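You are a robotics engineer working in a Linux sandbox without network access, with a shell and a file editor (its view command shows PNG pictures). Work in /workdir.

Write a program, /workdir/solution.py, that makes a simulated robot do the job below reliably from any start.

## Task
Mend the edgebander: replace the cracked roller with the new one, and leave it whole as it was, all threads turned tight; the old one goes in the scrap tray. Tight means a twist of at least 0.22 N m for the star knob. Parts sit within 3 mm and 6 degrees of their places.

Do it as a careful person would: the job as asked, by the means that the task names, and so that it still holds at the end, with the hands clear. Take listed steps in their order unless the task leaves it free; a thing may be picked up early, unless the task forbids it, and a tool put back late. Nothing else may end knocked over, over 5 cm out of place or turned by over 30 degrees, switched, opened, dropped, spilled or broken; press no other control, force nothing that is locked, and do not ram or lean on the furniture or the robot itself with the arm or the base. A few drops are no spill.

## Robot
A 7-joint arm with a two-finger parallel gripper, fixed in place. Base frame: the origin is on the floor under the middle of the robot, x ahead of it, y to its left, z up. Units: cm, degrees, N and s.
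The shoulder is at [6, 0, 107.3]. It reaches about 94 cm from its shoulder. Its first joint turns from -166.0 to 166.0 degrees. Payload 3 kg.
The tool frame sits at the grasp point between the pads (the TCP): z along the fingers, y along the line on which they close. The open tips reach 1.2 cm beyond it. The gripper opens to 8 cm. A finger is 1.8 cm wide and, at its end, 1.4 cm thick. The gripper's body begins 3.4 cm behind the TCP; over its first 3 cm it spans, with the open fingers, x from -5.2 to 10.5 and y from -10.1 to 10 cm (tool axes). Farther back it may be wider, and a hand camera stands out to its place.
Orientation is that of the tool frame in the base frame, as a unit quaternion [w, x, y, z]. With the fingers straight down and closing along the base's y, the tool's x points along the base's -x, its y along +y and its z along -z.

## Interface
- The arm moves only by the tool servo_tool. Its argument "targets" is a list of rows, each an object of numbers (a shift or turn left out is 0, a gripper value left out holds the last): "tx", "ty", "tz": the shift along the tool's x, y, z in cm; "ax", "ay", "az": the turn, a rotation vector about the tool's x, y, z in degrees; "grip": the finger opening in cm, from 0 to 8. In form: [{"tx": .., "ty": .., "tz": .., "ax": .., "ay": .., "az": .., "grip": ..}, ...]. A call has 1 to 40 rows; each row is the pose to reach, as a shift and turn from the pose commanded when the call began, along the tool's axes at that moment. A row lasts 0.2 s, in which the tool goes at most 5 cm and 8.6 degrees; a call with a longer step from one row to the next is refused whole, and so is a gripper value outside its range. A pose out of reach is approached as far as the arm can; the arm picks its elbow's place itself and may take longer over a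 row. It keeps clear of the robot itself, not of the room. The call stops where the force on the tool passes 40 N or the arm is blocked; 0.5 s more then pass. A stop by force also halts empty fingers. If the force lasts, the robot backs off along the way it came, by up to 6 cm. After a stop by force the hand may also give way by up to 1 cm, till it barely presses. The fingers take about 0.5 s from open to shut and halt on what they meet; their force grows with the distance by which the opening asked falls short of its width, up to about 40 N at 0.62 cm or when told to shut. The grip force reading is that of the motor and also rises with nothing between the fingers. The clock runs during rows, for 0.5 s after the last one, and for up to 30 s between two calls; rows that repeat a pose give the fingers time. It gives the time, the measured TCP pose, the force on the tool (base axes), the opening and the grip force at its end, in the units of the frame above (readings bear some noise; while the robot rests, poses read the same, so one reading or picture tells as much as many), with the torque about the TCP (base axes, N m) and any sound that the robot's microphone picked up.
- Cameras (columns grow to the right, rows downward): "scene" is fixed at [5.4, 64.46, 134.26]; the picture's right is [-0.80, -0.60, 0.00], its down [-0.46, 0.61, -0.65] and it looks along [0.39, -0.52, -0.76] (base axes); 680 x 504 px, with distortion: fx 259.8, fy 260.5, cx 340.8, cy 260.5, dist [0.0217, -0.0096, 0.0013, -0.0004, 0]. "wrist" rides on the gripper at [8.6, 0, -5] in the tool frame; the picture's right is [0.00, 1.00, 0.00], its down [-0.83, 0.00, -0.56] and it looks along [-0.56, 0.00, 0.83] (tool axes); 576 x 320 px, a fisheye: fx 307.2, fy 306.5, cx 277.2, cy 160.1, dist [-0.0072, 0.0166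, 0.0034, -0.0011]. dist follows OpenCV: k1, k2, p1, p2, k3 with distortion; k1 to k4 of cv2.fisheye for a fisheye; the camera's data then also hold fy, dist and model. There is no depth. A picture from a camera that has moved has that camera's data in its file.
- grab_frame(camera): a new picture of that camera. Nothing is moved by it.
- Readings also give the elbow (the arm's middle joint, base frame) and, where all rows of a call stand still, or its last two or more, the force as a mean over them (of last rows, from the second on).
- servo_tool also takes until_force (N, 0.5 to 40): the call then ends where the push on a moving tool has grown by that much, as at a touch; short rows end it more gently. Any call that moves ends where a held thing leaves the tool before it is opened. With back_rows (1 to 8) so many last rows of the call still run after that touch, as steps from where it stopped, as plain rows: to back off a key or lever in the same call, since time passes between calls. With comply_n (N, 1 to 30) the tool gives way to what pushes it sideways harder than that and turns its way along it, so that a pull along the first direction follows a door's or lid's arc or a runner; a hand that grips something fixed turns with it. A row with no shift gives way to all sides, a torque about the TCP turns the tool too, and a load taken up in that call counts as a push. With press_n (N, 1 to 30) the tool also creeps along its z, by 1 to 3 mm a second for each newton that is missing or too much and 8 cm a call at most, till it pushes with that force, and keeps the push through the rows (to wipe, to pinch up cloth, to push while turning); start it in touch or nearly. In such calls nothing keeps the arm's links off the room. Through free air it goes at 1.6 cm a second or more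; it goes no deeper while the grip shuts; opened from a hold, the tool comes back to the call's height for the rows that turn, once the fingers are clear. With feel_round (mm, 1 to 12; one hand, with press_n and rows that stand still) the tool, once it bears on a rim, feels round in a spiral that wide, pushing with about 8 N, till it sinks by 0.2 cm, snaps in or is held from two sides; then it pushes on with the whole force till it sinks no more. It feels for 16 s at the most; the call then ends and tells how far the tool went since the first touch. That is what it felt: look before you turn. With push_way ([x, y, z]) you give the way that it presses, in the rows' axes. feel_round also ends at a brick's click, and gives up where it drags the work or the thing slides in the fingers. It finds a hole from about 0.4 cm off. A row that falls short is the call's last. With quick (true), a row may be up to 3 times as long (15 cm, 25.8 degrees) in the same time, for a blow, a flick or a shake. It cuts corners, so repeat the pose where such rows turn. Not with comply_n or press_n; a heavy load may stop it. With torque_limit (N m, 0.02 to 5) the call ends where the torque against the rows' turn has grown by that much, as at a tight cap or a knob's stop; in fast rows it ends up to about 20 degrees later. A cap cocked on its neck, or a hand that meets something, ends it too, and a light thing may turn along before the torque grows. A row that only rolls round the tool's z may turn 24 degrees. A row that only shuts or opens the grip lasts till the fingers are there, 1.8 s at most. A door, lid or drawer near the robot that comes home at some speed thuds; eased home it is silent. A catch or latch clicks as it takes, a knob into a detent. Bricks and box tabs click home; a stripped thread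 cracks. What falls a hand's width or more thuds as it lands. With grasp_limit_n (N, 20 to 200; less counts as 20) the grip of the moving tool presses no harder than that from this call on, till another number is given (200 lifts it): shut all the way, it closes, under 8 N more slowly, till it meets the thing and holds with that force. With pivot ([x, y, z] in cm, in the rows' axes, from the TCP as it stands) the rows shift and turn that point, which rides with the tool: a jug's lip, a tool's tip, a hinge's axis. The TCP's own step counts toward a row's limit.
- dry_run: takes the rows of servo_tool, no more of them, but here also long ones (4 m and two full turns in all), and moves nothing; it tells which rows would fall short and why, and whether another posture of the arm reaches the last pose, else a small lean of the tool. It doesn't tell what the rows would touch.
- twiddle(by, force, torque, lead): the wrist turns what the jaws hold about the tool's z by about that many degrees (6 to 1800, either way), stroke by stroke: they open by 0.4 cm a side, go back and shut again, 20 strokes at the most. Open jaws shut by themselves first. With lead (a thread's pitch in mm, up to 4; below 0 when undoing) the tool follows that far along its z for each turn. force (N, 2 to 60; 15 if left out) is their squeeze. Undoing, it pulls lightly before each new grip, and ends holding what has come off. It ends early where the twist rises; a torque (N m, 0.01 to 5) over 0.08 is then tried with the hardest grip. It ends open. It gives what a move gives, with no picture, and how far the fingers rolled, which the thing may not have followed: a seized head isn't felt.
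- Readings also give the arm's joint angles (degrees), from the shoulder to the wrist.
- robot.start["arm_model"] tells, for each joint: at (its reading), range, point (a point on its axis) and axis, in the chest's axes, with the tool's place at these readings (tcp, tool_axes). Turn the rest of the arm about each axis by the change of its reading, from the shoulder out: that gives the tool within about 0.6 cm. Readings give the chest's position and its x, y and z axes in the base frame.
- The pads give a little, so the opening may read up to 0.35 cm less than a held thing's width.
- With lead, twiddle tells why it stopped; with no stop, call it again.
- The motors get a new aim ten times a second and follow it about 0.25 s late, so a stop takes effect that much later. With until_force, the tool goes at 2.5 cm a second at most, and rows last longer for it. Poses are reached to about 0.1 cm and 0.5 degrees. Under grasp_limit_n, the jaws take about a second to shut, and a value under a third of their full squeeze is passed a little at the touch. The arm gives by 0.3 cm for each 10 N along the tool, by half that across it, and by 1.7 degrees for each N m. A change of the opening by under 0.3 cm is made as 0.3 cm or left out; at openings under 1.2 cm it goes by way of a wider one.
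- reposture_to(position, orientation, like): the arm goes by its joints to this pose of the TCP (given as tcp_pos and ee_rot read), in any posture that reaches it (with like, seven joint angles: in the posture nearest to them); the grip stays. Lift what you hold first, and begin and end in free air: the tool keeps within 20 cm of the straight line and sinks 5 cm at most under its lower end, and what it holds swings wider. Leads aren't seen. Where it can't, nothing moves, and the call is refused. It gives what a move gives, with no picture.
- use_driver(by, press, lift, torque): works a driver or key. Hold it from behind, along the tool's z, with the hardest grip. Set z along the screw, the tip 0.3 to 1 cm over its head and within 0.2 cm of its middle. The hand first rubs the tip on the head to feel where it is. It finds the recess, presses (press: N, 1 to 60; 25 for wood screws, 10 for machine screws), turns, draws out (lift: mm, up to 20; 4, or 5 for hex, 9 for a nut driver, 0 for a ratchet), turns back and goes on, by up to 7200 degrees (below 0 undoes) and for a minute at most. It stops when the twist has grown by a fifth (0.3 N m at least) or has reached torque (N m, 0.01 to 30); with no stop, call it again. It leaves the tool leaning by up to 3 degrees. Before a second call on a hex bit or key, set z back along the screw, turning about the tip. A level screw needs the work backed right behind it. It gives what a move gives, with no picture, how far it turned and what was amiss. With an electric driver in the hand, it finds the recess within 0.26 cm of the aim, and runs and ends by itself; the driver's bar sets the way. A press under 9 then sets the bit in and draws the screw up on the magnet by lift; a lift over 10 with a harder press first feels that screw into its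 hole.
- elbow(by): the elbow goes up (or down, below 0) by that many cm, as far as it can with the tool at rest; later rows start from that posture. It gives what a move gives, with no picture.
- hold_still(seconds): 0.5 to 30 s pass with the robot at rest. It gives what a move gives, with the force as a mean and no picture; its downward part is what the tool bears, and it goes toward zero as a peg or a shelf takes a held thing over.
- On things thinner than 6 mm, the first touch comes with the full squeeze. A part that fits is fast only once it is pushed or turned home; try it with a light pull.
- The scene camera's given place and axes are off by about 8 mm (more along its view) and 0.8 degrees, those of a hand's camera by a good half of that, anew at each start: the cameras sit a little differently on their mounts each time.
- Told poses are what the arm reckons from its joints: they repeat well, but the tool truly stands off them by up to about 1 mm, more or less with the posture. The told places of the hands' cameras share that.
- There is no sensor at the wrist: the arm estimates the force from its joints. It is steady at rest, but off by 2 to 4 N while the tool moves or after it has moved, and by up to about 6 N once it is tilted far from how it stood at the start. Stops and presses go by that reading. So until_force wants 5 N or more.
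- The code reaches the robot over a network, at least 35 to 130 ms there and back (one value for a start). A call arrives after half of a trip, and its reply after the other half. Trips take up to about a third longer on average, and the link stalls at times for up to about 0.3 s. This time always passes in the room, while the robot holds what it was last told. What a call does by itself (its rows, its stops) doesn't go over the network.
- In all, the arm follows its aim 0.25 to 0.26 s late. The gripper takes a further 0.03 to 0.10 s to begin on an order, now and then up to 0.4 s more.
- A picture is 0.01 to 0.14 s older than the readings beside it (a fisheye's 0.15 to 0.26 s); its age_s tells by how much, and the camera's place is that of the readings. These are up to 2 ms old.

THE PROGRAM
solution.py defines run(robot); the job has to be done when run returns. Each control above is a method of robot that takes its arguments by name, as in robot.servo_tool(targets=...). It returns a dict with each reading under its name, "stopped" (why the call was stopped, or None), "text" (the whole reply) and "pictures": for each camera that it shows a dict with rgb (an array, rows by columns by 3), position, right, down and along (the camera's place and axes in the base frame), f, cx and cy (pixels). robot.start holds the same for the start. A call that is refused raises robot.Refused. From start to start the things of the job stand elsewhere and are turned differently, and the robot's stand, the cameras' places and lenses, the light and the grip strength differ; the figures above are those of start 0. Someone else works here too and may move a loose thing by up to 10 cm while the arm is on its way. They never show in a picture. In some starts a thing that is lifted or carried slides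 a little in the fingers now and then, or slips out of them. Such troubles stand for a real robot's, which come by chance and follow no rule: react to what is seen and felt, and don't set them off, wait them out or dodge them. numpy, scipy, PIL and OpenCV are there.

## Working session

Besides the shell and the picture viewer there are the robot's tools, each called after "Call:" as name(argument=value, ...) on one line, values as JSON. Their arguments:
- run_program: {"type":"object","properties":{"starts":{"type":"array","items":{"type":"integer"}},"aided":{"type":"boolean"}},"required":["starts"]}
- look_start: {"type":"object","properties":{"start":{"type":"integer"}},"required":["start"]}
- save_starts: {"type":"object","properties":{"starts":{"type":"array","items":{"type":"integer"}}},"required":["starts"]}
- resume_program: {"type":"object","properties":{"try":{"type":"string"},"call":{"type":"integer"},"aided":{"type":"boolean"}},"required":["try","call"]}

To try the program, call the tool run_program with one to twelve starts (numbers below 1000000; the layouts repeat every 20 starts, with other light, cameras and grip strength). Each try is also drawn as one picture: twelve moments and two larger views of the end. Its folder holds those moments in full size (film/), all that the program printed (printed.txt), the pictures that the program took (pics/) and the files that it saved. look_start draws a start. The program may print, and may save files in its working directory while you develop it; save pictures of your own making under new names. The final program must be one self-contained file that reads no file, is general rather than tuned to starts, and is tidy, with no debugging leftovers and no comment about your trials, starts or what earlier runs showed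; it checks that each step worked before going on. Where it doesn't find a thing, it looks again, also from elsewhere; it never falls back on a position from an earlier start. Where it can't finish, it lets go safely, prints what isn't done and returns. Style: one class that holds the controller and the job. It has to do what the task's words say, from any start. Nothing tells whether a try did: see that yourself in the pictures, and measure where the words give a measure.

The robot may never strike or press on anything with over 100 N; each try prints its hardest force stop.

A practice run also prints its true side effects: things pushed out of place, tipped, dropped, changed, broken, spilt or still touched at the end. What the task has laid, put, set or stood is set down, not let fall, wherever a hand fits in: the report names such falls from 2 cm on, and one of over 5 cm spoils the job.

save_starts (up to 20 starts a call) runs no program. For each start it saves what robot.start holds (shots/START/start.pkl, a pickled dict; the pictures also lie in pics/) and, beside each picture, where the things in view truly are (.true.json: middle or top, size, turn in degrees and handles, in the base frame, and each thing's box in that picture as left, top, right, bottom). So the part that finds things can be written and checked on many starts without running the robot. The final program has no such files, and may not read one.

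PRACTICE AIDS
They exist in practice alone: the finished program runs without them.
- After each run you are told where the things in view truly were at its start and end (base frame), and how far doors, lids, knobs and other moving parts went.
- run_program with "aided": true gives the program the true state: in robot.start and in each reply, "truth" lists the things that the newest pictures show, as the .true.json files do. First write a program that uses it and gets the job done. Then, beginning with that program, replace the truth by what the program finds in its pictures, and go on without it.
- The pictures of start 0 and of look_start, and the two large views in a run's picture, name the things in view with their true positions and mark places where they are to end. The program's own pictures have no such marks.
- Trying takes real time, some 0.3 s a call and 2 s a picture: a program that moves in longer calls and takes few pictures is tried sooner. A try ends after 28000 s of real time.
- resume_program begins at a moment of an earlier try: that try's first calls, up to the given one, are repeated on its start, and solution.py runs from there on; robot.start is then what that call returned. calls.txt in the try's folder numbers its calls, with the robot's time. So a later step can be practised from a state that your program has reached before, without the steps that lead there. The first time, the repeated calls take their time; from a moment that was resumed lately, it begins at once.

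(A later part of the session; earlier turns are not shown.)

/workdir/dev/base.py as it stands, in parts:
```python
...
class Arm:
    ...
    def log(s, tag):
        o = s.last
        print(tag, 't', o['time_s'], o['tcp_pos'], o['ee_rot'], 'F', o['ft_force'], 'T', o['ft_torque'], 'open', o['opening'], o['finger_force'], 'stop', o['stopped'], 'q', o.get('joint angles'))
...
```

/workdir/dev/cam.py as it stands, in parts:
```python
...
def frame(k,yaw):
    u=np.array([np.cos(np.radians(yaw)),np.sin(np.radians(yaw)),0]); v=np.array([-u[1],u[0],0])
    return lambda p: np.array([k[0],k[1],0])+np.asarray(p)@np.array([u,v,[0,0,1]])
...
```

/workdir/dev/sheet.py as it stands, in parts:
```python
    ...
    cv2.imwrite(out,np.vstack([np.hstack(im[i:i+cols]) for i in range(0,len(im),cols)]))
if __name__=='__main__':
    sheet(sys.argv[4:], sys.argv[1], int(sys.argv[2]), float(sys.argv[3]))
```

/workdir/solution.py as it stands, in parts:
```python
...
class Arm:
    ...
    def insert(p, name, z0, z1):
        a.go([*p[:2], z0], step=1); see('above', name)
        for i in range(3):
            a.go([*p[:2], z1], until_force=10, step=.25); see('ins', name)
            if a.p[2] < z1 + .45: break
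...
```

```bash
cd /workdir; mkdir -p src; cat > src/a_geom.py <<'EOF'
"""Mend the edgebander: swap its cracked roller for the new one.

The star knob and the bridge bar come off and are parked, the cracked roller goes into
the scrap tray, and new roller, bar and knob go on in the leaflet's order. Things are
found by fitting their outlines to the pictures. Units: cm, degrees, N and s.
"""
from types import SimpleNamespace

import cv2
import numpy as np
from scipy.optimize import least_squares
from scipy.spatial.transform import Rotation

UP = np.array([0.0, 0.0, 1.0])


# ---------------------------------------------------------------- poses and shapes

def pose(position=(0, 0, 0), turn=(0, 0, 0)):
    """A 4x4 pose from a position and a rotation vector."""
    matrix = np.eye(4)
    matrix[:3, :3] = Rotation.from_rotvec(np.asarray(turn, float), degrees=True).as_matrix()
    matrix[:3, 3] = position
    return matrix


def level(x=0.0, y=0.0, z=0.0, yaw=0.0):
    return pose((x, y, z), (0, 0, yaw))


def inverse(matrix):
    return np.linalg.inv(matrix)


def carry(matrix, points):
    return np.asarray(points, float) @ matrix[:3, :3].T + matrix[:3, 3]


def turn_of(matrix):
    return Rotation.from_matrix(matrix[:3, :3]).as_rotvec(degrees=True)


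def yaw_of(matrix):
    return float(np.degrees(np.arctan2(matrix[1, 0], matrix[0, 0])))


def wrap(angle, period=360.0):
    return (angle + period / 2) % period - period / 2


def unit(vectors):
    return vectors / (np.linalg.norm(vectors, axis=-1, keepdims=True) + 1e-9)


def box(xs, ys, zs):
    """An upright box, with points and outward normals along its rim."""
    corners = np.array([(xs[0], ys[0]), (xs[1], ys[0]), (xs[1], ys[1]), (xs[0], ys[1])], float)
    rim, normals = [], []
    for start, end in zip(corners, np.roll(corners, -1, axis=0)):
        count = int(np.clip(np.linalg.norm(end - start) / 0.15, 2, 60))
        rim.extend(np.linspace(start, end, count))
        normals.extend([unit(end - start)[::-1] * (1, -1)] * count)
    return SimpleNamespace(rim=np.array(rim), normals=np.array(normals), zs=zs,
                           centre=corners.mean(axis=0), half=np.ptp(corners, axis=0) / 2, radius=0.0)


def cylinder(centre, radius, zs, lobe=0.0):
    """An upright cylinder; with `lobe`, a six-lobed star whose valleys are that deep."""
    angles = np.linspace(0, 2 * np.pi, 72, endpoint=False)
    radii = radius - lobe * (1 - np.cos(6 * angles)) / 2
    rim = np.column_stack([np.cos(angles), np.sin(angles)]) * radii[:, None] + centre
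    normals = unit(np.roll(rim, -1, axis=0) - np.roll(rim, 1, axis=0))[:, ::-1] * (1, -1)
    return SimpleNamespace(rim=rim, normals=normals, zs=zs,
                           centre=np.array(centre, float), half=np.zeros(2), radius=radius)


def distance_to(solids, points):
    """Signed distance of points to the nearest of the (pose, shapes) solids."""
    nearest = np.full(np.shape(points)[:-1], np.inf)
    for place, shapes in solids:
        local = carry(inverse(place), points)
        for shape in shapes:
            flat = np.abs(local[..., :2] - shape.centre) - shape.half
            side = np.linalg.norm(np.maximum(flat, 0), axis=-1) + np.minimum(flat.max(axis=-1), 0) - shape.radius
            height = np.maximum(shape.zs[0] - local[..., 2], local[..., 2] - shape.zs[1])
            gap = np.hypot(np.maximum(side, 0), np.maximum(height, 0)) + np.minimum(np.maximum(side, height), 0)
            nearest = np.minimum(nearest, gap)
    return nearest


def silhouette(shape, eye):
    """Points on a shape's outline as seen from `eye`, with tangents and outward directions."""
    count = len(shape.rim)
    normals = np.column_stack([shape.normals, np.zeros(count)])
    facing = np.sum(shape.normals * (eye[:2] - shape.rim), axis=1) > 0
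    pieces = []
    for z, sign in zip(shape.zs, (-1, 1)):
        keep = facing != (sign * (eye[2] - z) > 0)
        points = np.column_stack([shape.rim, np.full(count, z)])
        pieces.append((points[keep], np.cross(UP, normals[keep]), normals[keep] + sign * UP))
    heights = np.arange(shape.zs[0] + 0.1, shape.zs[1] - 0.05, 0.15)
    for index in np.flatnonzero(facing != np.roll(facing, -1)):
        pair = [index, (index + 1) % count]
        points = np.append(shape.rim[pair].mean(axis=0), 0) + heights[:, None] * UP
        pieces.append((points, 0 * points + UP, 0 * points + normals[pair].mean(axis=0)))
    return [np.concatenate(column) for column in zip(*pieces)]


EOF
cat > src/b_model.py <<'EOF'
# ---------------------------------------------------------------- the things of the job

# The machine's frame: origin on the plate's top at the spindle, x towards the rear post.
BENCH_Z = -2.4
PLATE = box((-8.3, 8.0), (-11.7, 17.7), (-0.01, 0.0))
COIL = cylinder((5.5, 12.3), 4.4, (0.4, 2.6))
BASE = box((-8.6, 8.2), (-12.0, 18.0), (BENCH_Z, -0.05))
FITTINGS = [
    box((-2.4, 1.0), (-13.7, 19.7), (BENCH_Z, -1.6)),
    box((-2.0, -1.6), (5.0, 18.0), (0.0, 2.2)), box((-2.0, 0.3), (5.0, 18.0), (0.0, 0.6)),
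    box((-2.0, -1.6), (-12.0, -5.0), (0.0, 2.2)), box((-2.0, 0.3), (-12.0, -5.0), (0.0, 0.6)),
    cylinder((5.5, 12.3), 5.0, (0.0, 0.5)), cylinder((5.5, 12.3), 0.7, (0.0, 3.6)),
    cylinder((5.0, 0.0), 0.9, (0.0, 4.7)), cylinder((5.0, 0.0), 0.4, (0.0, 6.2)),
    cylinder((0.0, 0.0), 0.6, (0.0, 4.7)), cylinder((0.0, 0.0), 0.4, (0.0, 6.6)),
]
ROLLER = [cylinder((0, 0), 2.1, (-2.1, 2.1))]
BAR = [box((-4.1, 4.1), (-1.6, 1.6), (-0.5, 0.5))]
KNOB = [cylinder((0, 0), 1.8, (-0.15, 1.15), lobe=0.35), cylinder((0, 0), 0.9, (-1.15, -0.15))]
TRAY = [box((-6.5, 6.5), (-5.0, 5.0), (-1.4, 1.4))]


def fingers(opening):
    """The two fingers in the tool's frame."""
    inner = opening / 2
    return [box((-half, half), sorted((side * (inner - 0.05), side * (inner + thick))), zs)
            for side in (-1, 1)
            for half, thick, zs in ((0.95, 1.45, (-0.3, 1.2)), (1.05, 2.0, (-1.6, -0.3)), (1.1, 2.7, (-3.4, -1.6)))]


EOF
cat > src/c_vision.py <<'EOF'
# ---------------------------------------------------------------- pictures

def ramp(values, zero, one):
    return np.clip((values - zero) / (one - zero), 0, 1)


def make_view(picture, hand=None):
    """A picture with its camera's pose and maps of how well each pixel fits each colour."""
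    rgb = cv2.GaussianBlur(picture["rgb"].astype(np.float32), (0, 0), 0.6)
    logs = np.log(rgb + 2)
    warm, gold = logs[..., 0] - logs[..., 1], logs[..., 1] - logs[..., 2]
    pale = (np.abs(warm - 0.15) < 0.22) & (np.abs(gold - 0.12) < 0.2) & (rgb.min(axis=2) > 35) & (rgb.max(axis=2) < 250)
    if pale.sum() < 100:
        pale = np.ones_like(pale)
    warm, gold = warm - np.median(warm[pale]), gold - np.median(gold[pale])
    light = rgb[..., 1] / np.median(rgb[..., 1][pale])
    grey = ramp(np.hypot(warm, gold), 0.3, 0.17)
    colours = {
        "yellow": ramp(gold - 1.5 * np.maximum(warm, 0.15), 0.15, 0.45) * ramp(warm, -0.1, 0.05),
        "orange": ramp(warm, 0.33, 0.47) * ramp(gold, 0.35, 0.6),
        "red": ramp(warm, 0.35, 0.6) * ramp(gold - 0.3 * warm, 0.25, 0.1),
        "brown": ramp(warm, 0.1, 0.2) * ramp(warm, 0.5, 0.4) * ramp(gold, 0.15, 0.32) * ramp(gold, 0.95, 0.7),
        "black": grey * ramp(light, 0.7, 0.5),
        "grey": grey * ramp(light, 0.45, 0.65),
    }
    camera = np.eye(4)
    camera[:3, :3] = Rotation.from_matrix(np.column_stack([picture[k] for k in ("right", "down", "along")])).as_matrix()
    camera[:3, 3] = picture["position"]
    return SimpleNamespace(rgb=rgb, light=light, colours=colours, camera=camera, hand=hand or [],
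                           fisheye=picture["model"] == "fisheye", dist=np.asarray(picture["dist"], float),
                           focal=np.array([picture["f"], picture["fy"]]), centre=np.array([picture["cx"], picture["cy"]]))


def to_pixels(view, points):
    """Pixels of points given in the camera's frame; points behind it land far outside."""
    k = view.dist
    flat = points[..., :2] / np.maximum(points[..., 2:], 1e-3)
    r = np.linalg.norm(flat, axis=-1, keepdims=True) + 1e-9
    if view.fisheye:
        angle = np.arctan(r)
        flat = flat / r * angle * np.polyval([*k[3::-1], 1], angle ** 2)
    else:
        x, y, r2 = flat[..., :1], flat[..., 1:], np.minimum(r * r, 3.5)
        flat = flat * np.polyval([k[4], k[1], k[0], 1], r2) + np.concatenate(
            [2 * k[2] * x * y + k[3] * (r2 + 2 * x * x), k[2] * (r2 + 2 * y * y) + 2 * k[3] * x * y], axis=-1)
    return flat * view.focal + view.centre


def project(view, points):
    return to_pixels(view, carry(inverse(view.camera), points))


def on_plane(view, pixels, z):
    """Where the rays through these pixels meet the level plane at height z."""
    matrix = np.array([[view.focal[0], 0, view.centre[0]], [0, view.focal[1], view.centre[1]], [0, 0, 1]])
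    undistort = cv2.fisheye.undistortPoints if view.fisheye else cv2.undistortPoints
    flat = undistort(np.asarray(pixels, float).reshape(-1, 1, 2), matrix, view.dist).reshape(-1, 2)
    rays = np.column_stack([flat, np.ones(len(flat))]) @ view.camera[:3, :3].T
    return view.camera[:3, 3] + rays * (z - view.camera[2, 3]) / np.minimum(rays[:, 2:], -1e-3)


def in_picture(view, pixels, margin=0.0):
    size = np.array(view.light.shape[::-1])
    return np.all((pixels >= margin) & (pixels <= size - 1 - margin), axis=-1)


def sample(image, pixels):
    """Bilinear samples of an image at an array of pixels."""
    limit = np.array(image.shape[1::-1]) - 1.001
    pixels = np.clip(pixels, 0, limit)
    x, y = pixels[..., 0].astype(int), pixels[..., 1].astype(int)
    a, b = pixels[..., 0] - x, pixels[..., 1] - y
    if image.ndim == 3:
        a, b = a[..., None], b[..., None]
    return (image[y, x] * (1 - a) + image[y, x + 1] * a) * (1 - b) + (image[y + 1, x] * (1 - a) + image[y + 1, x + 1] * a) * b


def in_sight(view, points, solids, margin=0.1):
    """Which points lie in the picture with neither a solid nor a finger in front of them."""
    offsets = view.camera[:3, 3] - points
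    steps = np.arange(0.5, 14, 0.3)[:, None]
    clear = distance_to(solids, points[:, None] + unit(offsets)[:, None] * steps).min(axis=1, initial=9) > margin
    if view.hand:
        near = view.camera[:3, 3] - unit(offsets)[:, None] * np.arange(6, 14, 0.3)[:, None]
        clear &= distance_to(view.hand, near).min(axis=1, initial=9) > 0.15
    return clear & in_picture(view, project(view, points), 4)


def find_edges(view, place, shape, colour, solids, reach):
    """Outline points of a placed shape and where the picture shows them, within `reach` pixels.

    Returns points in the shape's frame, edge pixels, edge normals and how many were sought.
    """
    local, tangents, outward = silhouette(shape, carry(inverse(place), view.camera[:3, 3]))
    keep = in_sight(view, carry(place, local), solids)
    local, tangents, outward = local[keep], tangents[keep], outward[keep]
    pixels, along, out = (project(view, carry(place, local + step)) for step in (0, 0.01 * tangents, 0.01 * outward))
    normals = unit(along - pixels)[:, ::-1] * (1, -1)
    normals *= np.sign(np.sum(normals * (out - pixels), axis=1, keepdims=True))
    offsets = np.arange(-reach, reach + 0.01, 0.5)

    def profile(image, shift):
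        return sample(image, pixels[:, None] + normals[:, None] * (offsets + shift)[:, None])

    if colour == "bright":
        strength = np.maximum(profile(view.rgb, -1) - profile(view.rgb, 1), 0).mean(axis=2)
        score = strength * profile(view.colours["grey"], -2.5) * (profile(view.light, -4) > 1.08 * profile(view.light, 3))
    else:
        strength = np.linalg.norm(profile(view.rgb, -1) - profile(view.rgb, 1), axis=2)
        change = profile(view.colours[colour], -2.5) - profile(view.colours[colour], 2.5)
        score = np.sqrt(strength) * np.maximum(change - 0.3, 0) * 4
    peaks = (strength[:, 1:-1] >= strength[:, :-2]) & (strength[:, 1:-1] > strength[:, 2:])
    score = score[:, 1:-1] * peaks * (1 - 0.5 * (offsets[1:-1] / reach) ** 2)
    best, rows = score.argmax(axis=1), np.arange(len(local))
    before, peak, after = (strength[rows, best + shift] for shift in range(3))
    found = offsets[best + 1] + 0.25 * (after - before) / np.maximum(2 * peak - before - after, 1e-6)
    edges = pixels + normals * found[:, None]
    good = (score[rows, best] > 2.5) & in_picture(view, edges, 2)
    return local[good], edges[good], normals[good], len(local)


def fit_outlines(views, place, outlines, freedom, reaches, axes=None, mount_freedom=np.zeros(6)):
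    """Move a thing, and if allowed the camera on its mount, till its outlines match the views.

    `outlines` lists (pose in the thing, shape, colour, solids in the thing's frame that may
    hide it). `freedom` gives the expected error of its shift and turn along `axes`.
    Returns the pose, the mount's correction and the share of the outline that matches.
    """
    spread = np.concatenate([freedom, mount_freedom])
    free = np.flatnonzero(spread)
    pivot = pose(place[:3, 3])
    if axes is not None:
        pivot[:3, :3] = axes[:3, :3]
    rest = inverse(pivot) @ place

    def unpack(values):
        full = np.zeros(12)
        full[free] = values * spread[free]
        return pivot @ pose(full[:3], full[3:6]) @ rest, pose(full[6:9], full[9:])

    def misfits(values):
        moved, mount = unpack(values)
        return np.concatenate([np.sum((to_pixels(view, carry(inverse(view.camera @ mount) @ moved, points)) - edges) * normals, axis=1)
                               for view, points, edges, normals in matches])

    values, match = np.zeros(len(free)), 0.0
    for reach in reaches:
        moved, mount = unpack(values)
        matches, sought = [], 0
        for view in views:
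            corrected = SimpleNamespace(**{**vars(view), "camera": view.camera @ mount})
            for offset, shape, colour, solids in outlines:
                solids = [(moved @ where, shapes) for where, shapes in solids]
                points, edges, normals, count = find_edges(corrected, moved @ offset, shape, colour, solids, reach)
                matches.append((view, carry(offset, points), edges, normals))
                sought += count
        if sum(len(found[1]) for found in matches) < 12:
            return moved, mount, 0.0
        values = least_squares(lambda v: np.concatenate([misfits(v), 0.5 * v]), values,
                               loss="cauchy", f_scale=max(0.4, reach / 6), max_nfev=30).x
        match = np.sum(np.abs(misfits(values)) < 1.3) / sought
    return (*unpack(values), match)


EOF
cat src/a_geom.py src/b_model.py src/c_vision.py > dev/lib.py
cat > dev/util.py <<'EOF'
import pickle, glob, sys, importlib
sys.path.insert(0,'/workdir/dev')
from lib import *
def load(f): return pickle.load(open(f,'rb'))
def tool_of(d):
    q=d['rot']; T=np.eye(4); T[:3,:3]=Rotation.from_quat([q[1],q[2],q[3],q[0]]).as_matrix(); T[:3,3]=d['tcp']; return T
def lview(f, opening=None, mount=None):
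    d=load(f); T=tool_of(d)
    v=make_view(d['pic'], [(T, fingers(opening or d.get('opening',8)))] if d['pic']['model']=='fisheye' else None); v.raw=d['pic']['rgb']; v.tool=T; v.truth=d.get('truth')
    if mount is not None: v.camera=v.camera@mount
    return v
def draw(v, items, s=2, edges=None):
    im=cv2.resize(v.raw[:,:,::-1],None,fx=s,fy=s,interpolation=cv2.INTER_CUBIC)
    for place,shapes,col in items:
        for sh in shapes:
            P=silhouette(sh,carry(inverse(place),v.camera[:3,3]))[0]
            for p in project(v,carry(place,P)):
                if np.abs(p).max()<2000: cv2.circle(im,tuple(((p+.5)*s*4-2).astype(int)),3,col,-1,cv2.LINE_AA,2)
    return im
def grid(ims, out, cols):
    ims=list(ims)
    h=max(i.shape[0] for i in ims); w=max(i.shape[1] for i in ims)
    ims=[cv2.copyMakeBorder(i,0,h-i.shape[0],0,w-i.shape[1],0) for i in ims]
    while len(ims)%cols: ims.append(np.zeros_like(ims[0]))
    cv2.imwrite(out,np.vstack([np.hstack(ims[i:i+cols]) for i in range(0,len(ims),cols)]))
EOF
cat > dev/t1.py <<'EOF'
from util import *
np.set_printoptions(precision=3,suppress=True,linewidth=170)
I=np.eye(4)
seat=dict(r=level(0,0,2.5),b=level(2.5,0,5.2),k=level(0,0,6.85,90))
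def outl():
    fit=(I,FITTINGS); coil=(I,[COIL]); r=(seat['r'],ROLLER); b=(seat['b'],BAR); k=(seat['k'],KNOB)
    return [(I,PLATE,'bright',[fit,coil,r,b,k]),(seat['b'],BAR[0],'yellow',[k]),(seat['k'],KNOB[0],'black',[])]
if __name__=='__main__':
  for s,(x,y,yaw) in {0:(38.604,44.266,45),1:(35.068,33.66,45),4:(33.68,-42.14,-45),7:(49.21,33.66,45),8:(63.6,-11,0),11:(31.533,37.195,45)}.items():
    vs=[lview(f) for f in sorted(glob.glob(f'/workdir/runs/007_start{s}/s*_cal.pkl'))]
    M0=level(x,y,76.4,yaw)
    M,mount,m=fit_outlines(vs,M0,outl(),[1,1,0,0,0,3],[14,8,4,3,2.5],mount_freedom=[.4,.4,.4,.6,.6,.6])
    print(s,(inverse(M0)@M)[:3,3],round(yaw_of(M)-yaw,3),mount[:3,3],turn_of(mount),round(m,2))
    for v in vs: v.camera=v.camera@mount
    res={}
    for v in vs:
        for i,(off,sh,c,sol) in enumerate(outl()):
            P,e,n,cnt=find_edges(v,M@off,sh,c,[(M@a,b) for a,b in sol],3)
            W=carry(M@off,P); r=np.sum((e-project(v,W))*n,1)*np.linalg.norm(W-v.camera[:3,3],axis=1)/307
            for p,rr in zip(P,r):
                j=np.argmin(np.linalg.norm(sh.rim-p[:2],axis=1))
                key=(i,*np.round(sh.normals[j]).astype(int).tolist(),int(p[2]>0)) if i<2 else (i,round(np.linalg.norm(p[:2]),1))
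                res.setdefault(key,[]).append(rr)
    print('   ',' '.join(f'{k}:{np.median(r):.2f}'.replace(' ','').replace('np.float64','') for k,r in sorted(res.items()) if len(r)>8))
    if s==7: grid([draw(v,[(M,[PLATE,COIL]+FITTINGS,(0,255,0)),(M@seat['b'],BAR,(255,0,0)),(M@seat['k'],KNOB,(0,0,255)),(M@seat['r'],ROLLER,(255,255,0)),(v.tool,fingers(8),(255,0,255))],1.6) for v in vs],'/workdir/pics/a.png',2)
EOF
cd dev; time python3 t1.py
```

```text
0 [-0.033  0.035  0.   ] 0.236 [-0.496 -0.104  0.153] [ 0.014 -0.577  0.083] 0.65
    (0,-1,0,0):-0.00 (0,0,-1,0):-0.00 (0,0,1,0):0.02 (0,1,0,0):0.07 (1,-1,0,0):0.01 (1,0,-1,0):0.00 (1,0,-1,1):-0.03 (1,0,1,0):-0.03 (1,0,1,1):-0.01 (1,1,0,1):-0.01 (2,(1.5)):0.10 (2,(1.6)):0.01 (2,(1.7)):0.03 (2,(1.8)):-0.07
1 [ 0.026 -0.049  0.   ] -0.209 [-0.096 -0.169  0.96 ] [-0.655 -0.199  0.398] 0.63
    (0,-1,0,0):-0.00 (0,0,-1,0):0.01 (0,0,1,0):0.01 (0,1,0,0):0.09 (1,-1,0,0):0.05 (1,0,-1,0):-0.01 (1,0,-1,1):-0.01 (1,0,1,0):-0.00 (1,0,1,1):-0.01 (1,1,0,1):-0.01 (2,(1.5)):0.09 (2,(1.6)):0.01 (2,(1.7)):0.07 (2,(1.8)):-0.06
4 [ 0.005 -0.155  0.   ] -3.496 [0.428 0.247 0.73 ] [-0.264 -1.746  2.618] 0.64
    (0,-1,0,0):0.02 (0,0,-1,0):-0.00 (0,0,1,0):0.01 (0,1,0,0):0.08 (1,-1,0,0):-0.01 (1,-1,0,1):0.05 (1,0,-1,0):0.01 (1,0,-1,1):-0.01 (1,0,1,0):-0.03 (1,0,1,1):0.00 (1,1,0,1):-0.00 (2,(1.5)):0.08 (2,(1.6)):0.01 (2,(1.7)):-0.01 (2,(1.8)):-0.04
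7 [-0.052  0.032  0.   ] -1.28 [-0.446  0.028  0.815] [ 0.032 -0.802  1.401] 0.62
    (0,-1,0,0):0.02 (0,0,-1,0):-0.01 (0,0,1,0):0.02 (0,1,0,0):0.03 (1,-1,0,0):-0.01 (1,0,-1,0):0.00 (1,0,-1,1):-0.01 (1,0,1,0):-0.07 (1,0,1,1):-0.01 (1,1,0,1):-0.05 (2,(1.5)):0.10 (2,(1.6)):-0.05 (2,(1.7)):0.01
8 [ 0.056 -0.098  0.   ] 0.115 [-0.489  0.096 -0.235] [ 0.285  0.719 -0.021] 0.67
    (0,-1,0,0):-0.00 (0,0,-1,0):-0.00 (0,0,1,0):0.01 (0,1,0,0):0.05 (1,-1,0,0):0.00 (1,0,-1,0):0.00 (1,0,-1,1):-0.01 (1,0,1,0):-0.02 (1,0,1,1):-0.01 (1,1,0,1):-0.02 (2,(1.5)):0.10 (2,(1.6)):-0.02 (2,(1.7)):0.03 (2,(1.8)):-0.09
11 [-0.05   0.061  0.   ] -0.466 [ 0.441 -0.543 -0.827] [-0.602 -0.115 -0.137] 0.69
    (0,-1,0,0):0.01 (0,0,-1,0):-0.01 (0,0,1,0):-0.00 (0,1,0,0):0.08 (1,-1,0,0):0.03 (1,0,-1,0):-0.01 (1,0,-1,1):-0.01 (1,0,1,0):-0.03 (1,0,1,1):-0.01 (1,1,0,1):0.00 (2,(1.5)):0.08 (2,(1.6)):0.00 (2,(1.7)):0.04 (2,(1.8)):-0.07
real	0m9.680s
user	0m11.161s
sys	0m0.250s
```

View /workdir/pics/a.png

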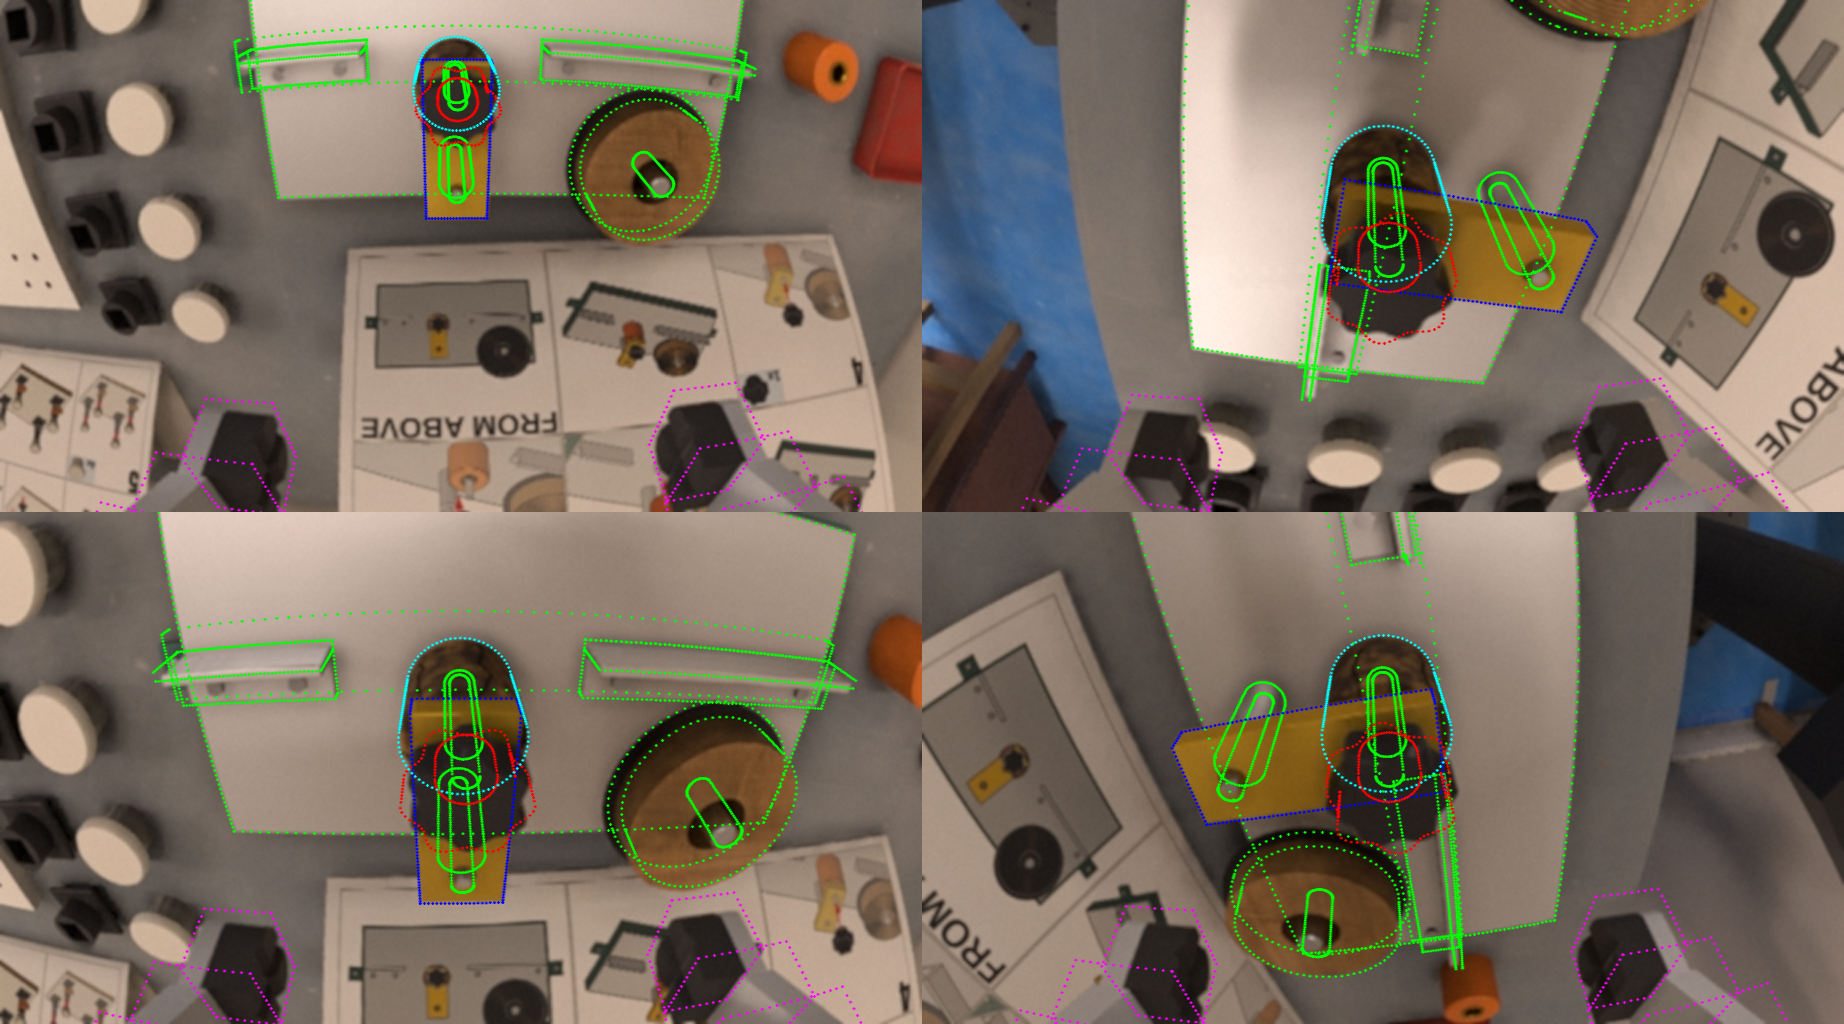

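```bash
cd /workdir; sed -i 's/PLATE = box((-8.3, 8.0)/PLATE = box((-8.3, 8.1)/; s/COIL = cylinder((5.5, 12.3), 4.4, (0.4, 2.6))/COIL = cylinder((5.5, 12.3), 4.4, (0.4, 3.1))/; s/lobe=0.35/lobe=0.28/; s/cylinder((0, 0), 1.8, (-0.15/cylinder((0, 0), 1.82, (-0.15/' src/b_model.py; cat src/a_geom.py src/b_model.py src/c_vision.py > dev/lib.py; cd dev; sed -i 's/k=level(0,0,6.85,90)/k=level(0,0,6.85,0)/' t1.py; cat > t2.py <<'EOF'
from t1 import *
vs=[lview(f'/workdir/runs/003_start2/m{i}.pkl') for i in range(7)]
M0=level(45.675,37.195,76.4,45)
M,mount,m=fit_outlines(vs,M0,outl(),[1,1,0,0,0,3],[14,8,4,3,2.5],mount_freedom=[.4,.4,.4,.6,.6,.6])
print((inverse(M0)@M)[:3,3],round(yaw_of(M)-45,3),mount[:3,3],turn_of(mount),round(m,2))
pickle.dump((M,mount),open('cal2.pkl','wb'))
for v in vs: v.camera=v.camera@mount
for v in vs:
    M1,_,m=fit_outlines([v],M,outl(),[1,1,0,0,0,3],[3,2.5]); M2,_,m2=fit_outlines([v],M,outl(),[1,1,1,1,1,3],[3,2.5])
    print((inverse(M)@M1)[:2,3],round(yaw_of(M1)-yaw_of(M),2),round(m,2),(inverse(M)@M2)[:3,3],turn_of(inverse(M)@M2),round(m2,2))
G=(0,255,0)
def crop(im,x0,x1,y0,y1,s): return im[int(y0*s):int(y1*s),int(x0*s):int(x1*s)]
s=2.4
a=crop(draw(vs[5],[(M,[COIL]+FITTINGS[7:9],G),(M@seat['k'],KNOB,(0,0,255))],s),190,480,20,230,s)
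L=lambda n,o=8: lview(f'/workdir/runs/005_start2/{n}.pkl',o,mount)
b=crop(draw(L('s5'),[(M,FITTINGS[1:]+[COIL],G)],s),120,410,50,260,s)
c=crop(draw(L('s1'),[(M,FITTINGS[1:]+[COIL],G)],s),260,550,100,310,s)
v=L('k5',6); K=v.tool@pose((0,0,0.8),(180,0,0))
d=crop(draw(v,[(K,KNOB,(0,0,255)),(v.tool,fingers(6),(255,0,255))],s),140,430,110,320,s)
v=lview('/workdir/runs/007_start7/s05_knobgrip.pkl'); e=crop(draw(v,[],s),140,430,110,320,s)
v=L('b2',6); f=crop(draw(v,[(M,FITTINGS[-1:],G),(M@seat['b'],BAR,(255,0,0))],s),140,430,110,320,s)
grid([a,b,c,d,e,f],'/workdir/pics/a.png',3)
EOF
python3 t2.py
```

```text
[0.007 0.076 0.   ] -0.414 [-0.158  0.012  0.094] [-0.119 -0.302  0.529] 0.79
[-0.025  0.007] 0.18 0.9 [-0.01   0.006 -0.051] [0.271 0.177 0.311] 0.9
[-0.045 -0.009] -0.1 0.84 [-0.006 -0.014 -0.059] [ 0.001 -0.014 -0.08 ] 0.86
[ 0.004 -0.016] -0.04 0.82 [ 0.015 -0.019 -0.016] [ 0.079 -0.001  0.03 ] 0.82
[0.034 0.011] -0.01 0.75 [0.002 0.011 0.018] [ 0.074 -0.061  0.114] 0.79
[ 0.005 -0.057] -0.2 0.79 [ 0.012 -0.089 -0.054] [-0.068  0.192 -0.254] 0.79
[0.007 0.013] 0.03 0.69 [ 0.015 -0.005 -0.029] [-0.158  0.368 -0.04 ] 0.74
[-0.012  0.027] -0.18 0.78 [-0.006  0.064 -0.047] [ 0.229  0.077 -0.122] 0.8
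```

View /workdir/pics/a.png

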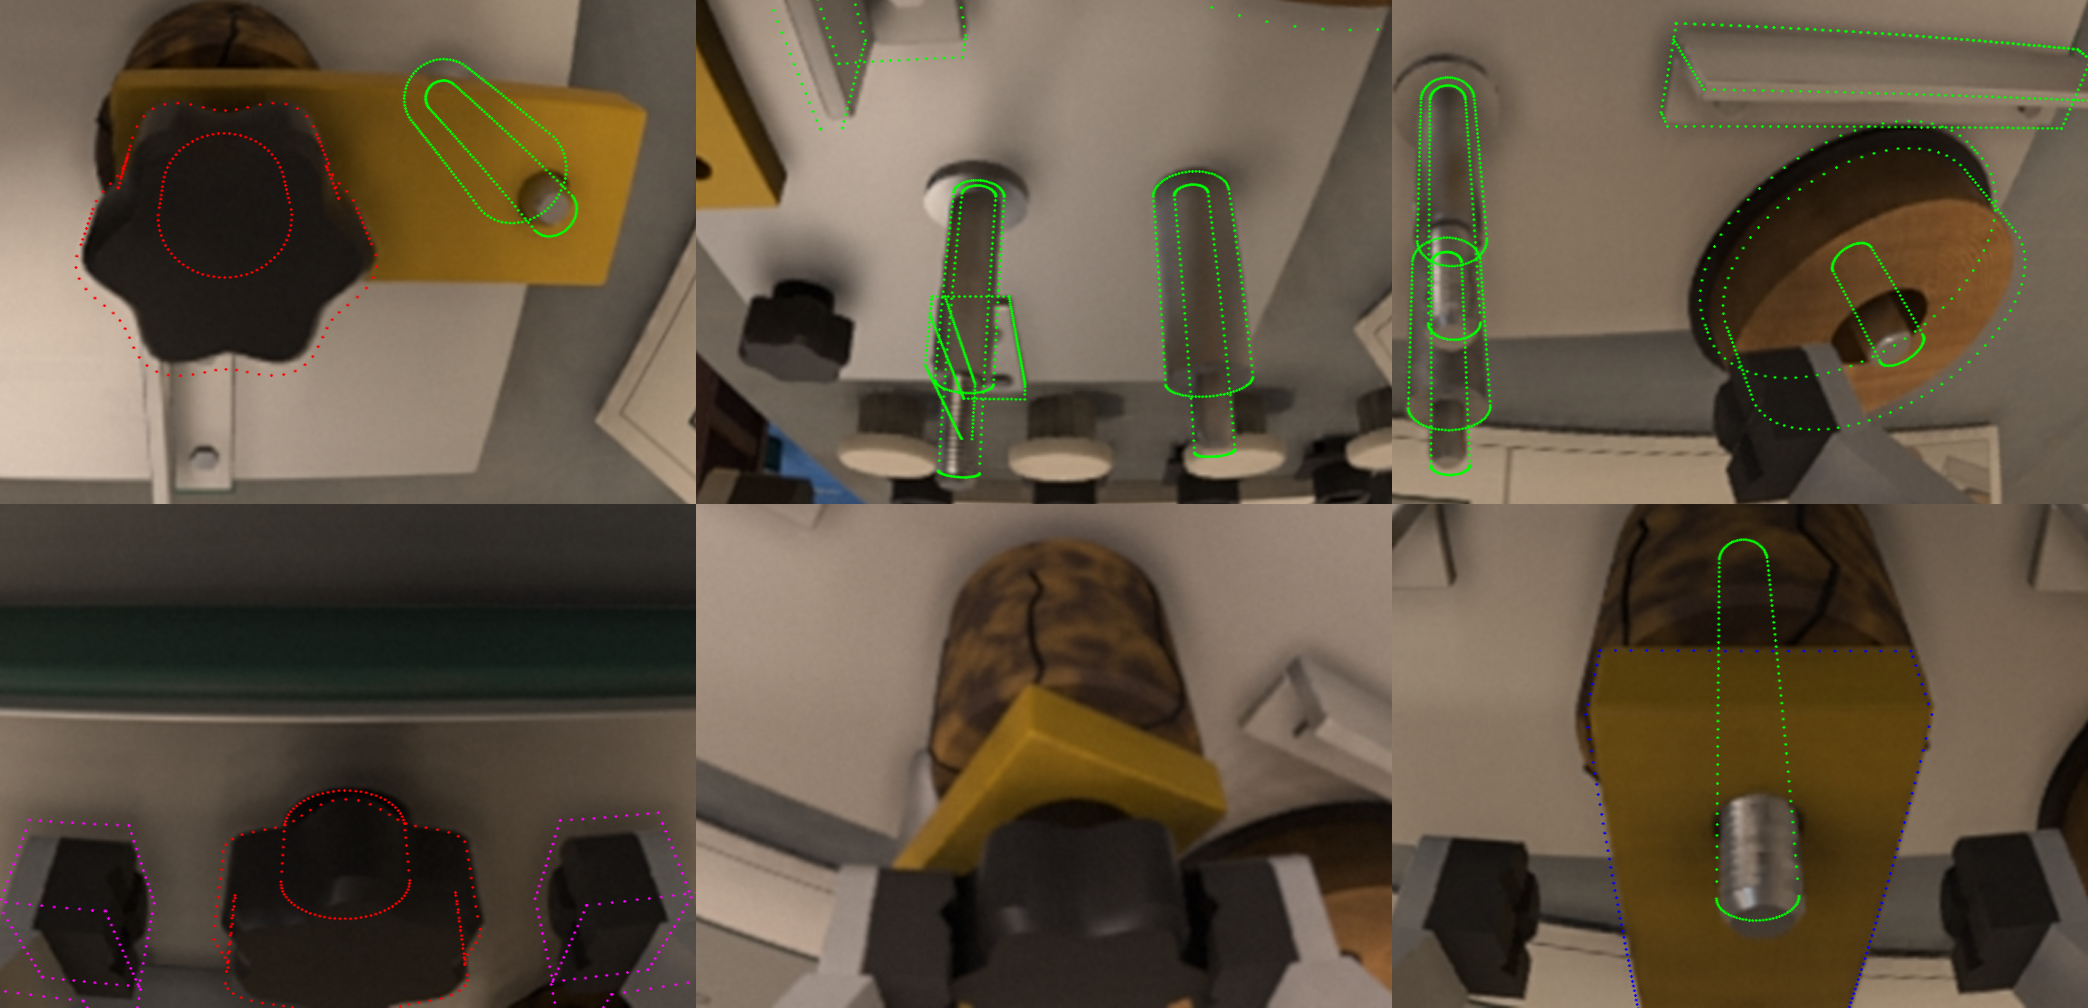

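```bash
cd /workdir; python3 - <<'EOF'
import re
p='src/a_geom.py'; s=open(p).read()
s=s.replace("half=np.ptp(corners, axis=0) / 2, radius=0.0)","half=np.ptp(corners, axis=0) / 2, radius=0.0, lobe=0.0)")
s=s.replace("half=np.zeros(2), radius=radius)","half=np.zeros(2), radius=radius, lobe=lobe)")
s=s.replace("""            height = np.maximum(shape.zs[0]""","""            if shape.lobe:
                side += shape.lobe * (1 - np.cos(6 * np.arctan2(flat[..., 1], flat[..., 0]))) / 2
            height = np.maximum(shape.zs[0]""")
old=s[s.index("def silhouette"):]
new='''def silhouette(shapes, eye):
    """Points on the joint outline of shapes as seen from `eye`, with tangents and outward directions."""
    pieces = []
    for shape in shapes:
        count = len(shape.rim)
        normals = np.column_stack([shape.normals, np.zeros(count)])
        facing = np.sum(shape.normals * (eye[:2] - shape.rim), axis=1) > 0
        for z, sign in zip(shape.zs, (-1, 1)):
            keep = facing != (sign * (eye[2] - z) > 0)
            points = np.column_stack([shape.rim, np.full(count, z)])
            pieces.append((points[keep], np.cross(UP, normals[keep]), normals[keep] + sign * UP))
        heights = np.arange(shape.zs[0] + 0.1, shape.zs[1] - 0.05, 0.15)
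        for index in np.flatnonzero(facing != np.roll(facing, -1)):
            pair = [index, (index + 1) % count]
            points = np.append(shape.rim[pair].mean(axis=0), 0) + heights[:, None] * UP
            pieces.append((points, 0 * points + UP, 0 * points + normals[pair].mean(axis=0)))
    points, tangents, outward = (np.concatenate(column) for column in zip(*pieces))
    rays = points[:, None] + unit(eye - points)[:, None] * np.arange(-3, 3, 0.08)[:, None]
    free = distance_to([(np.eye(4), shapes)], rays).min(axis=1) > -0.012
    return points[free], tangents[free], outward[free]


'''
s=s.replace(old,new); open(p,'w').write(s)
p='src/c_vision.py'; s=open(p).read()
s=s.replace("def find_edges(view, place, shape,","def find_edges(view, place, shapes,").replace("silhouette(shape,","silhouette(shapes,")
s=s.replace("for offset, shape, colour, solids in outlines","for offset, shapes, colour, solids in outlines").replace("solids = [(moved @ where, shapes) for where, shapes in solids]","solids = [(moved @ where, parts) for where, parts in solids]").replace("moved @ offset, shape,","moved @ offset, shapes,")
open(p,'w').write(s)
p='dev/util.py'; s=open(p).read()
s=s.replace("for sh in shapes:\n            P=silhouette(sh,","for sh in ([shapes] if len(shapes)<4 else [[x] for x in shapes]):\n            P=silhouette(sh,"); open(p,'w').write(s)
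p='dev/t1.py'; s=open(p).read()
s=s.replace("(I,PLATE,'bright'","(I,[PLATE],'bright'").replace("BAR[0]","BAR").replace("KNOB[0]","KNOB"); open(p,'w').write(s)
EOF
cat src/a_geom.py src/b_model.py src/c_vision.py > dev/lib.py; cd dev; cat > t3.py <<'EOF'
from t1 import *
from scipy.optimize import minimize
M,mount=load('cal2.pkl')
L=lambda r,n,o=8: lview(f'/workdir/runs/{r}_start2/{n}.pkl',o,mount)
def cost(groups,shapes,col,fr):
    R=[]
    for vs,T in groups:
        for v in vs:
            T1,_,m=fit_outlines([v],T,[(I,shapes,col,[])],fr,[5,3])
            P,e,n,cnt=find_edges(v,T1,shapes,col,[],4)
            W=carry(T1,P); r=np.sum((e-project(v,W))*n,1)
            R.append(np.mean(np.log1p((r/.5)**2))+0.5*np.sum(((inverse(T)@T1)[:3,3]/.15)**2)*.1)
    return np.mean(R)
kn=lambda x:[cylinder((0,0),x[0],(x[1],x[2]),lobe=x[3]),cylinder((0,0),x[4],(-1.15,x[1]))]
K2=level(44.97,29.43,77.55,45)
g=[([L('003',f'm{i}') for i in (2,3,5)],M@seat['k']),([L('005',n) for n in ('r2','s1','s5')]+[L('005','k5',6)],K2)]
r=minimize(lambda x:cost(g,kn(x),'black',[.3,.3,0,0,0,10]),[1.8,-.15,.9,.28,.9],method='Nelder-Mead',options=dict(maxfev=90,initial_simplex=np.array([1.8,-.15,.9,.28,.9])+np.vstack([np.zeros(5),.08*np.eye(5)])))
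print(r.x,r.fun); KN=kn(r.x)
ro=lambda x:[cylinder((0,0),x[0],(-2.1+x[1],2.1-x[1])),cylinder((0,0),x[0]-x[2],(-2.1,2.1))]
R2=level(26.0,51.9,76.1)
g2=[([L('006',n,7) for n in ('n0','n1')]+[L('005','r6')],R2),([L('006','n5',6.5)],M@seat['r'])]
r=minimize(lambda x:cost(g2,ro(x),'orange',[.3,.3,0,0,0,0]),[2.1,.2,.2],method='Nelder-Mead',options=dict(maxfev=50,initial_simplex=np.array([2.1,.2,.2])+np.vstack([np.zeros(3),.08*np.eye(3)])))
print(r.x,r.fun); RO=ro(r.x)
ims=[]
for gg,sh,col,fr in ((g,KN,'black',[.3,.3,0,0,0,10]),(g2,RO,'orange',[.3,.3,0,0,0,0])):
  for vs,T in gg:
    for v in vs:
        T1,_,m=fit_outlines([v],T,[(I,sh,col,[])],fr,[5,3]); print((inverse(T)@T1)[:2,3],round(yaw_of(inverse(T)@T1),1),round(m,2))
        c=project(v,T1[:3,3]); im=cv2.copyMakeBorder(draw(v,[(T1,sh,(0,255,0))],2),170,170,170,170,0); x,y=(c*2).astype(int); ims.append(im[y:y+340,x:x+340])
grid(ims,'/workdir/pics/a.png',4)
EOF
time python3 t3.py
```

```text
[ 1.792 -0.265  0.941  0.339  0.991] 0.6212124038488576
[2.108 0.238 0.244] 0.35579575092424703
[-0.003 -0.014] -0.1 0.95
[0.023 0.019] -0.2 0.7
[0.019 0.026] 0.2 0.81
[-0.111  0.044] -0.3 0.78
[-0.067  0.045] -0.7 0.83
[-0.131  0.089] -0.5 0.73
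[-0.021  0.067] -0.3 0.5
[-0.125  0.014] 0.0 0.9
[-0.031  0.023] 0.0 0.87
[-0.222 -0.071] 0.0 0.99
[0.045 0.008] -0.0 0.79
real	0m35.738s
user	0m34.568s
sys	0m0.223s
```

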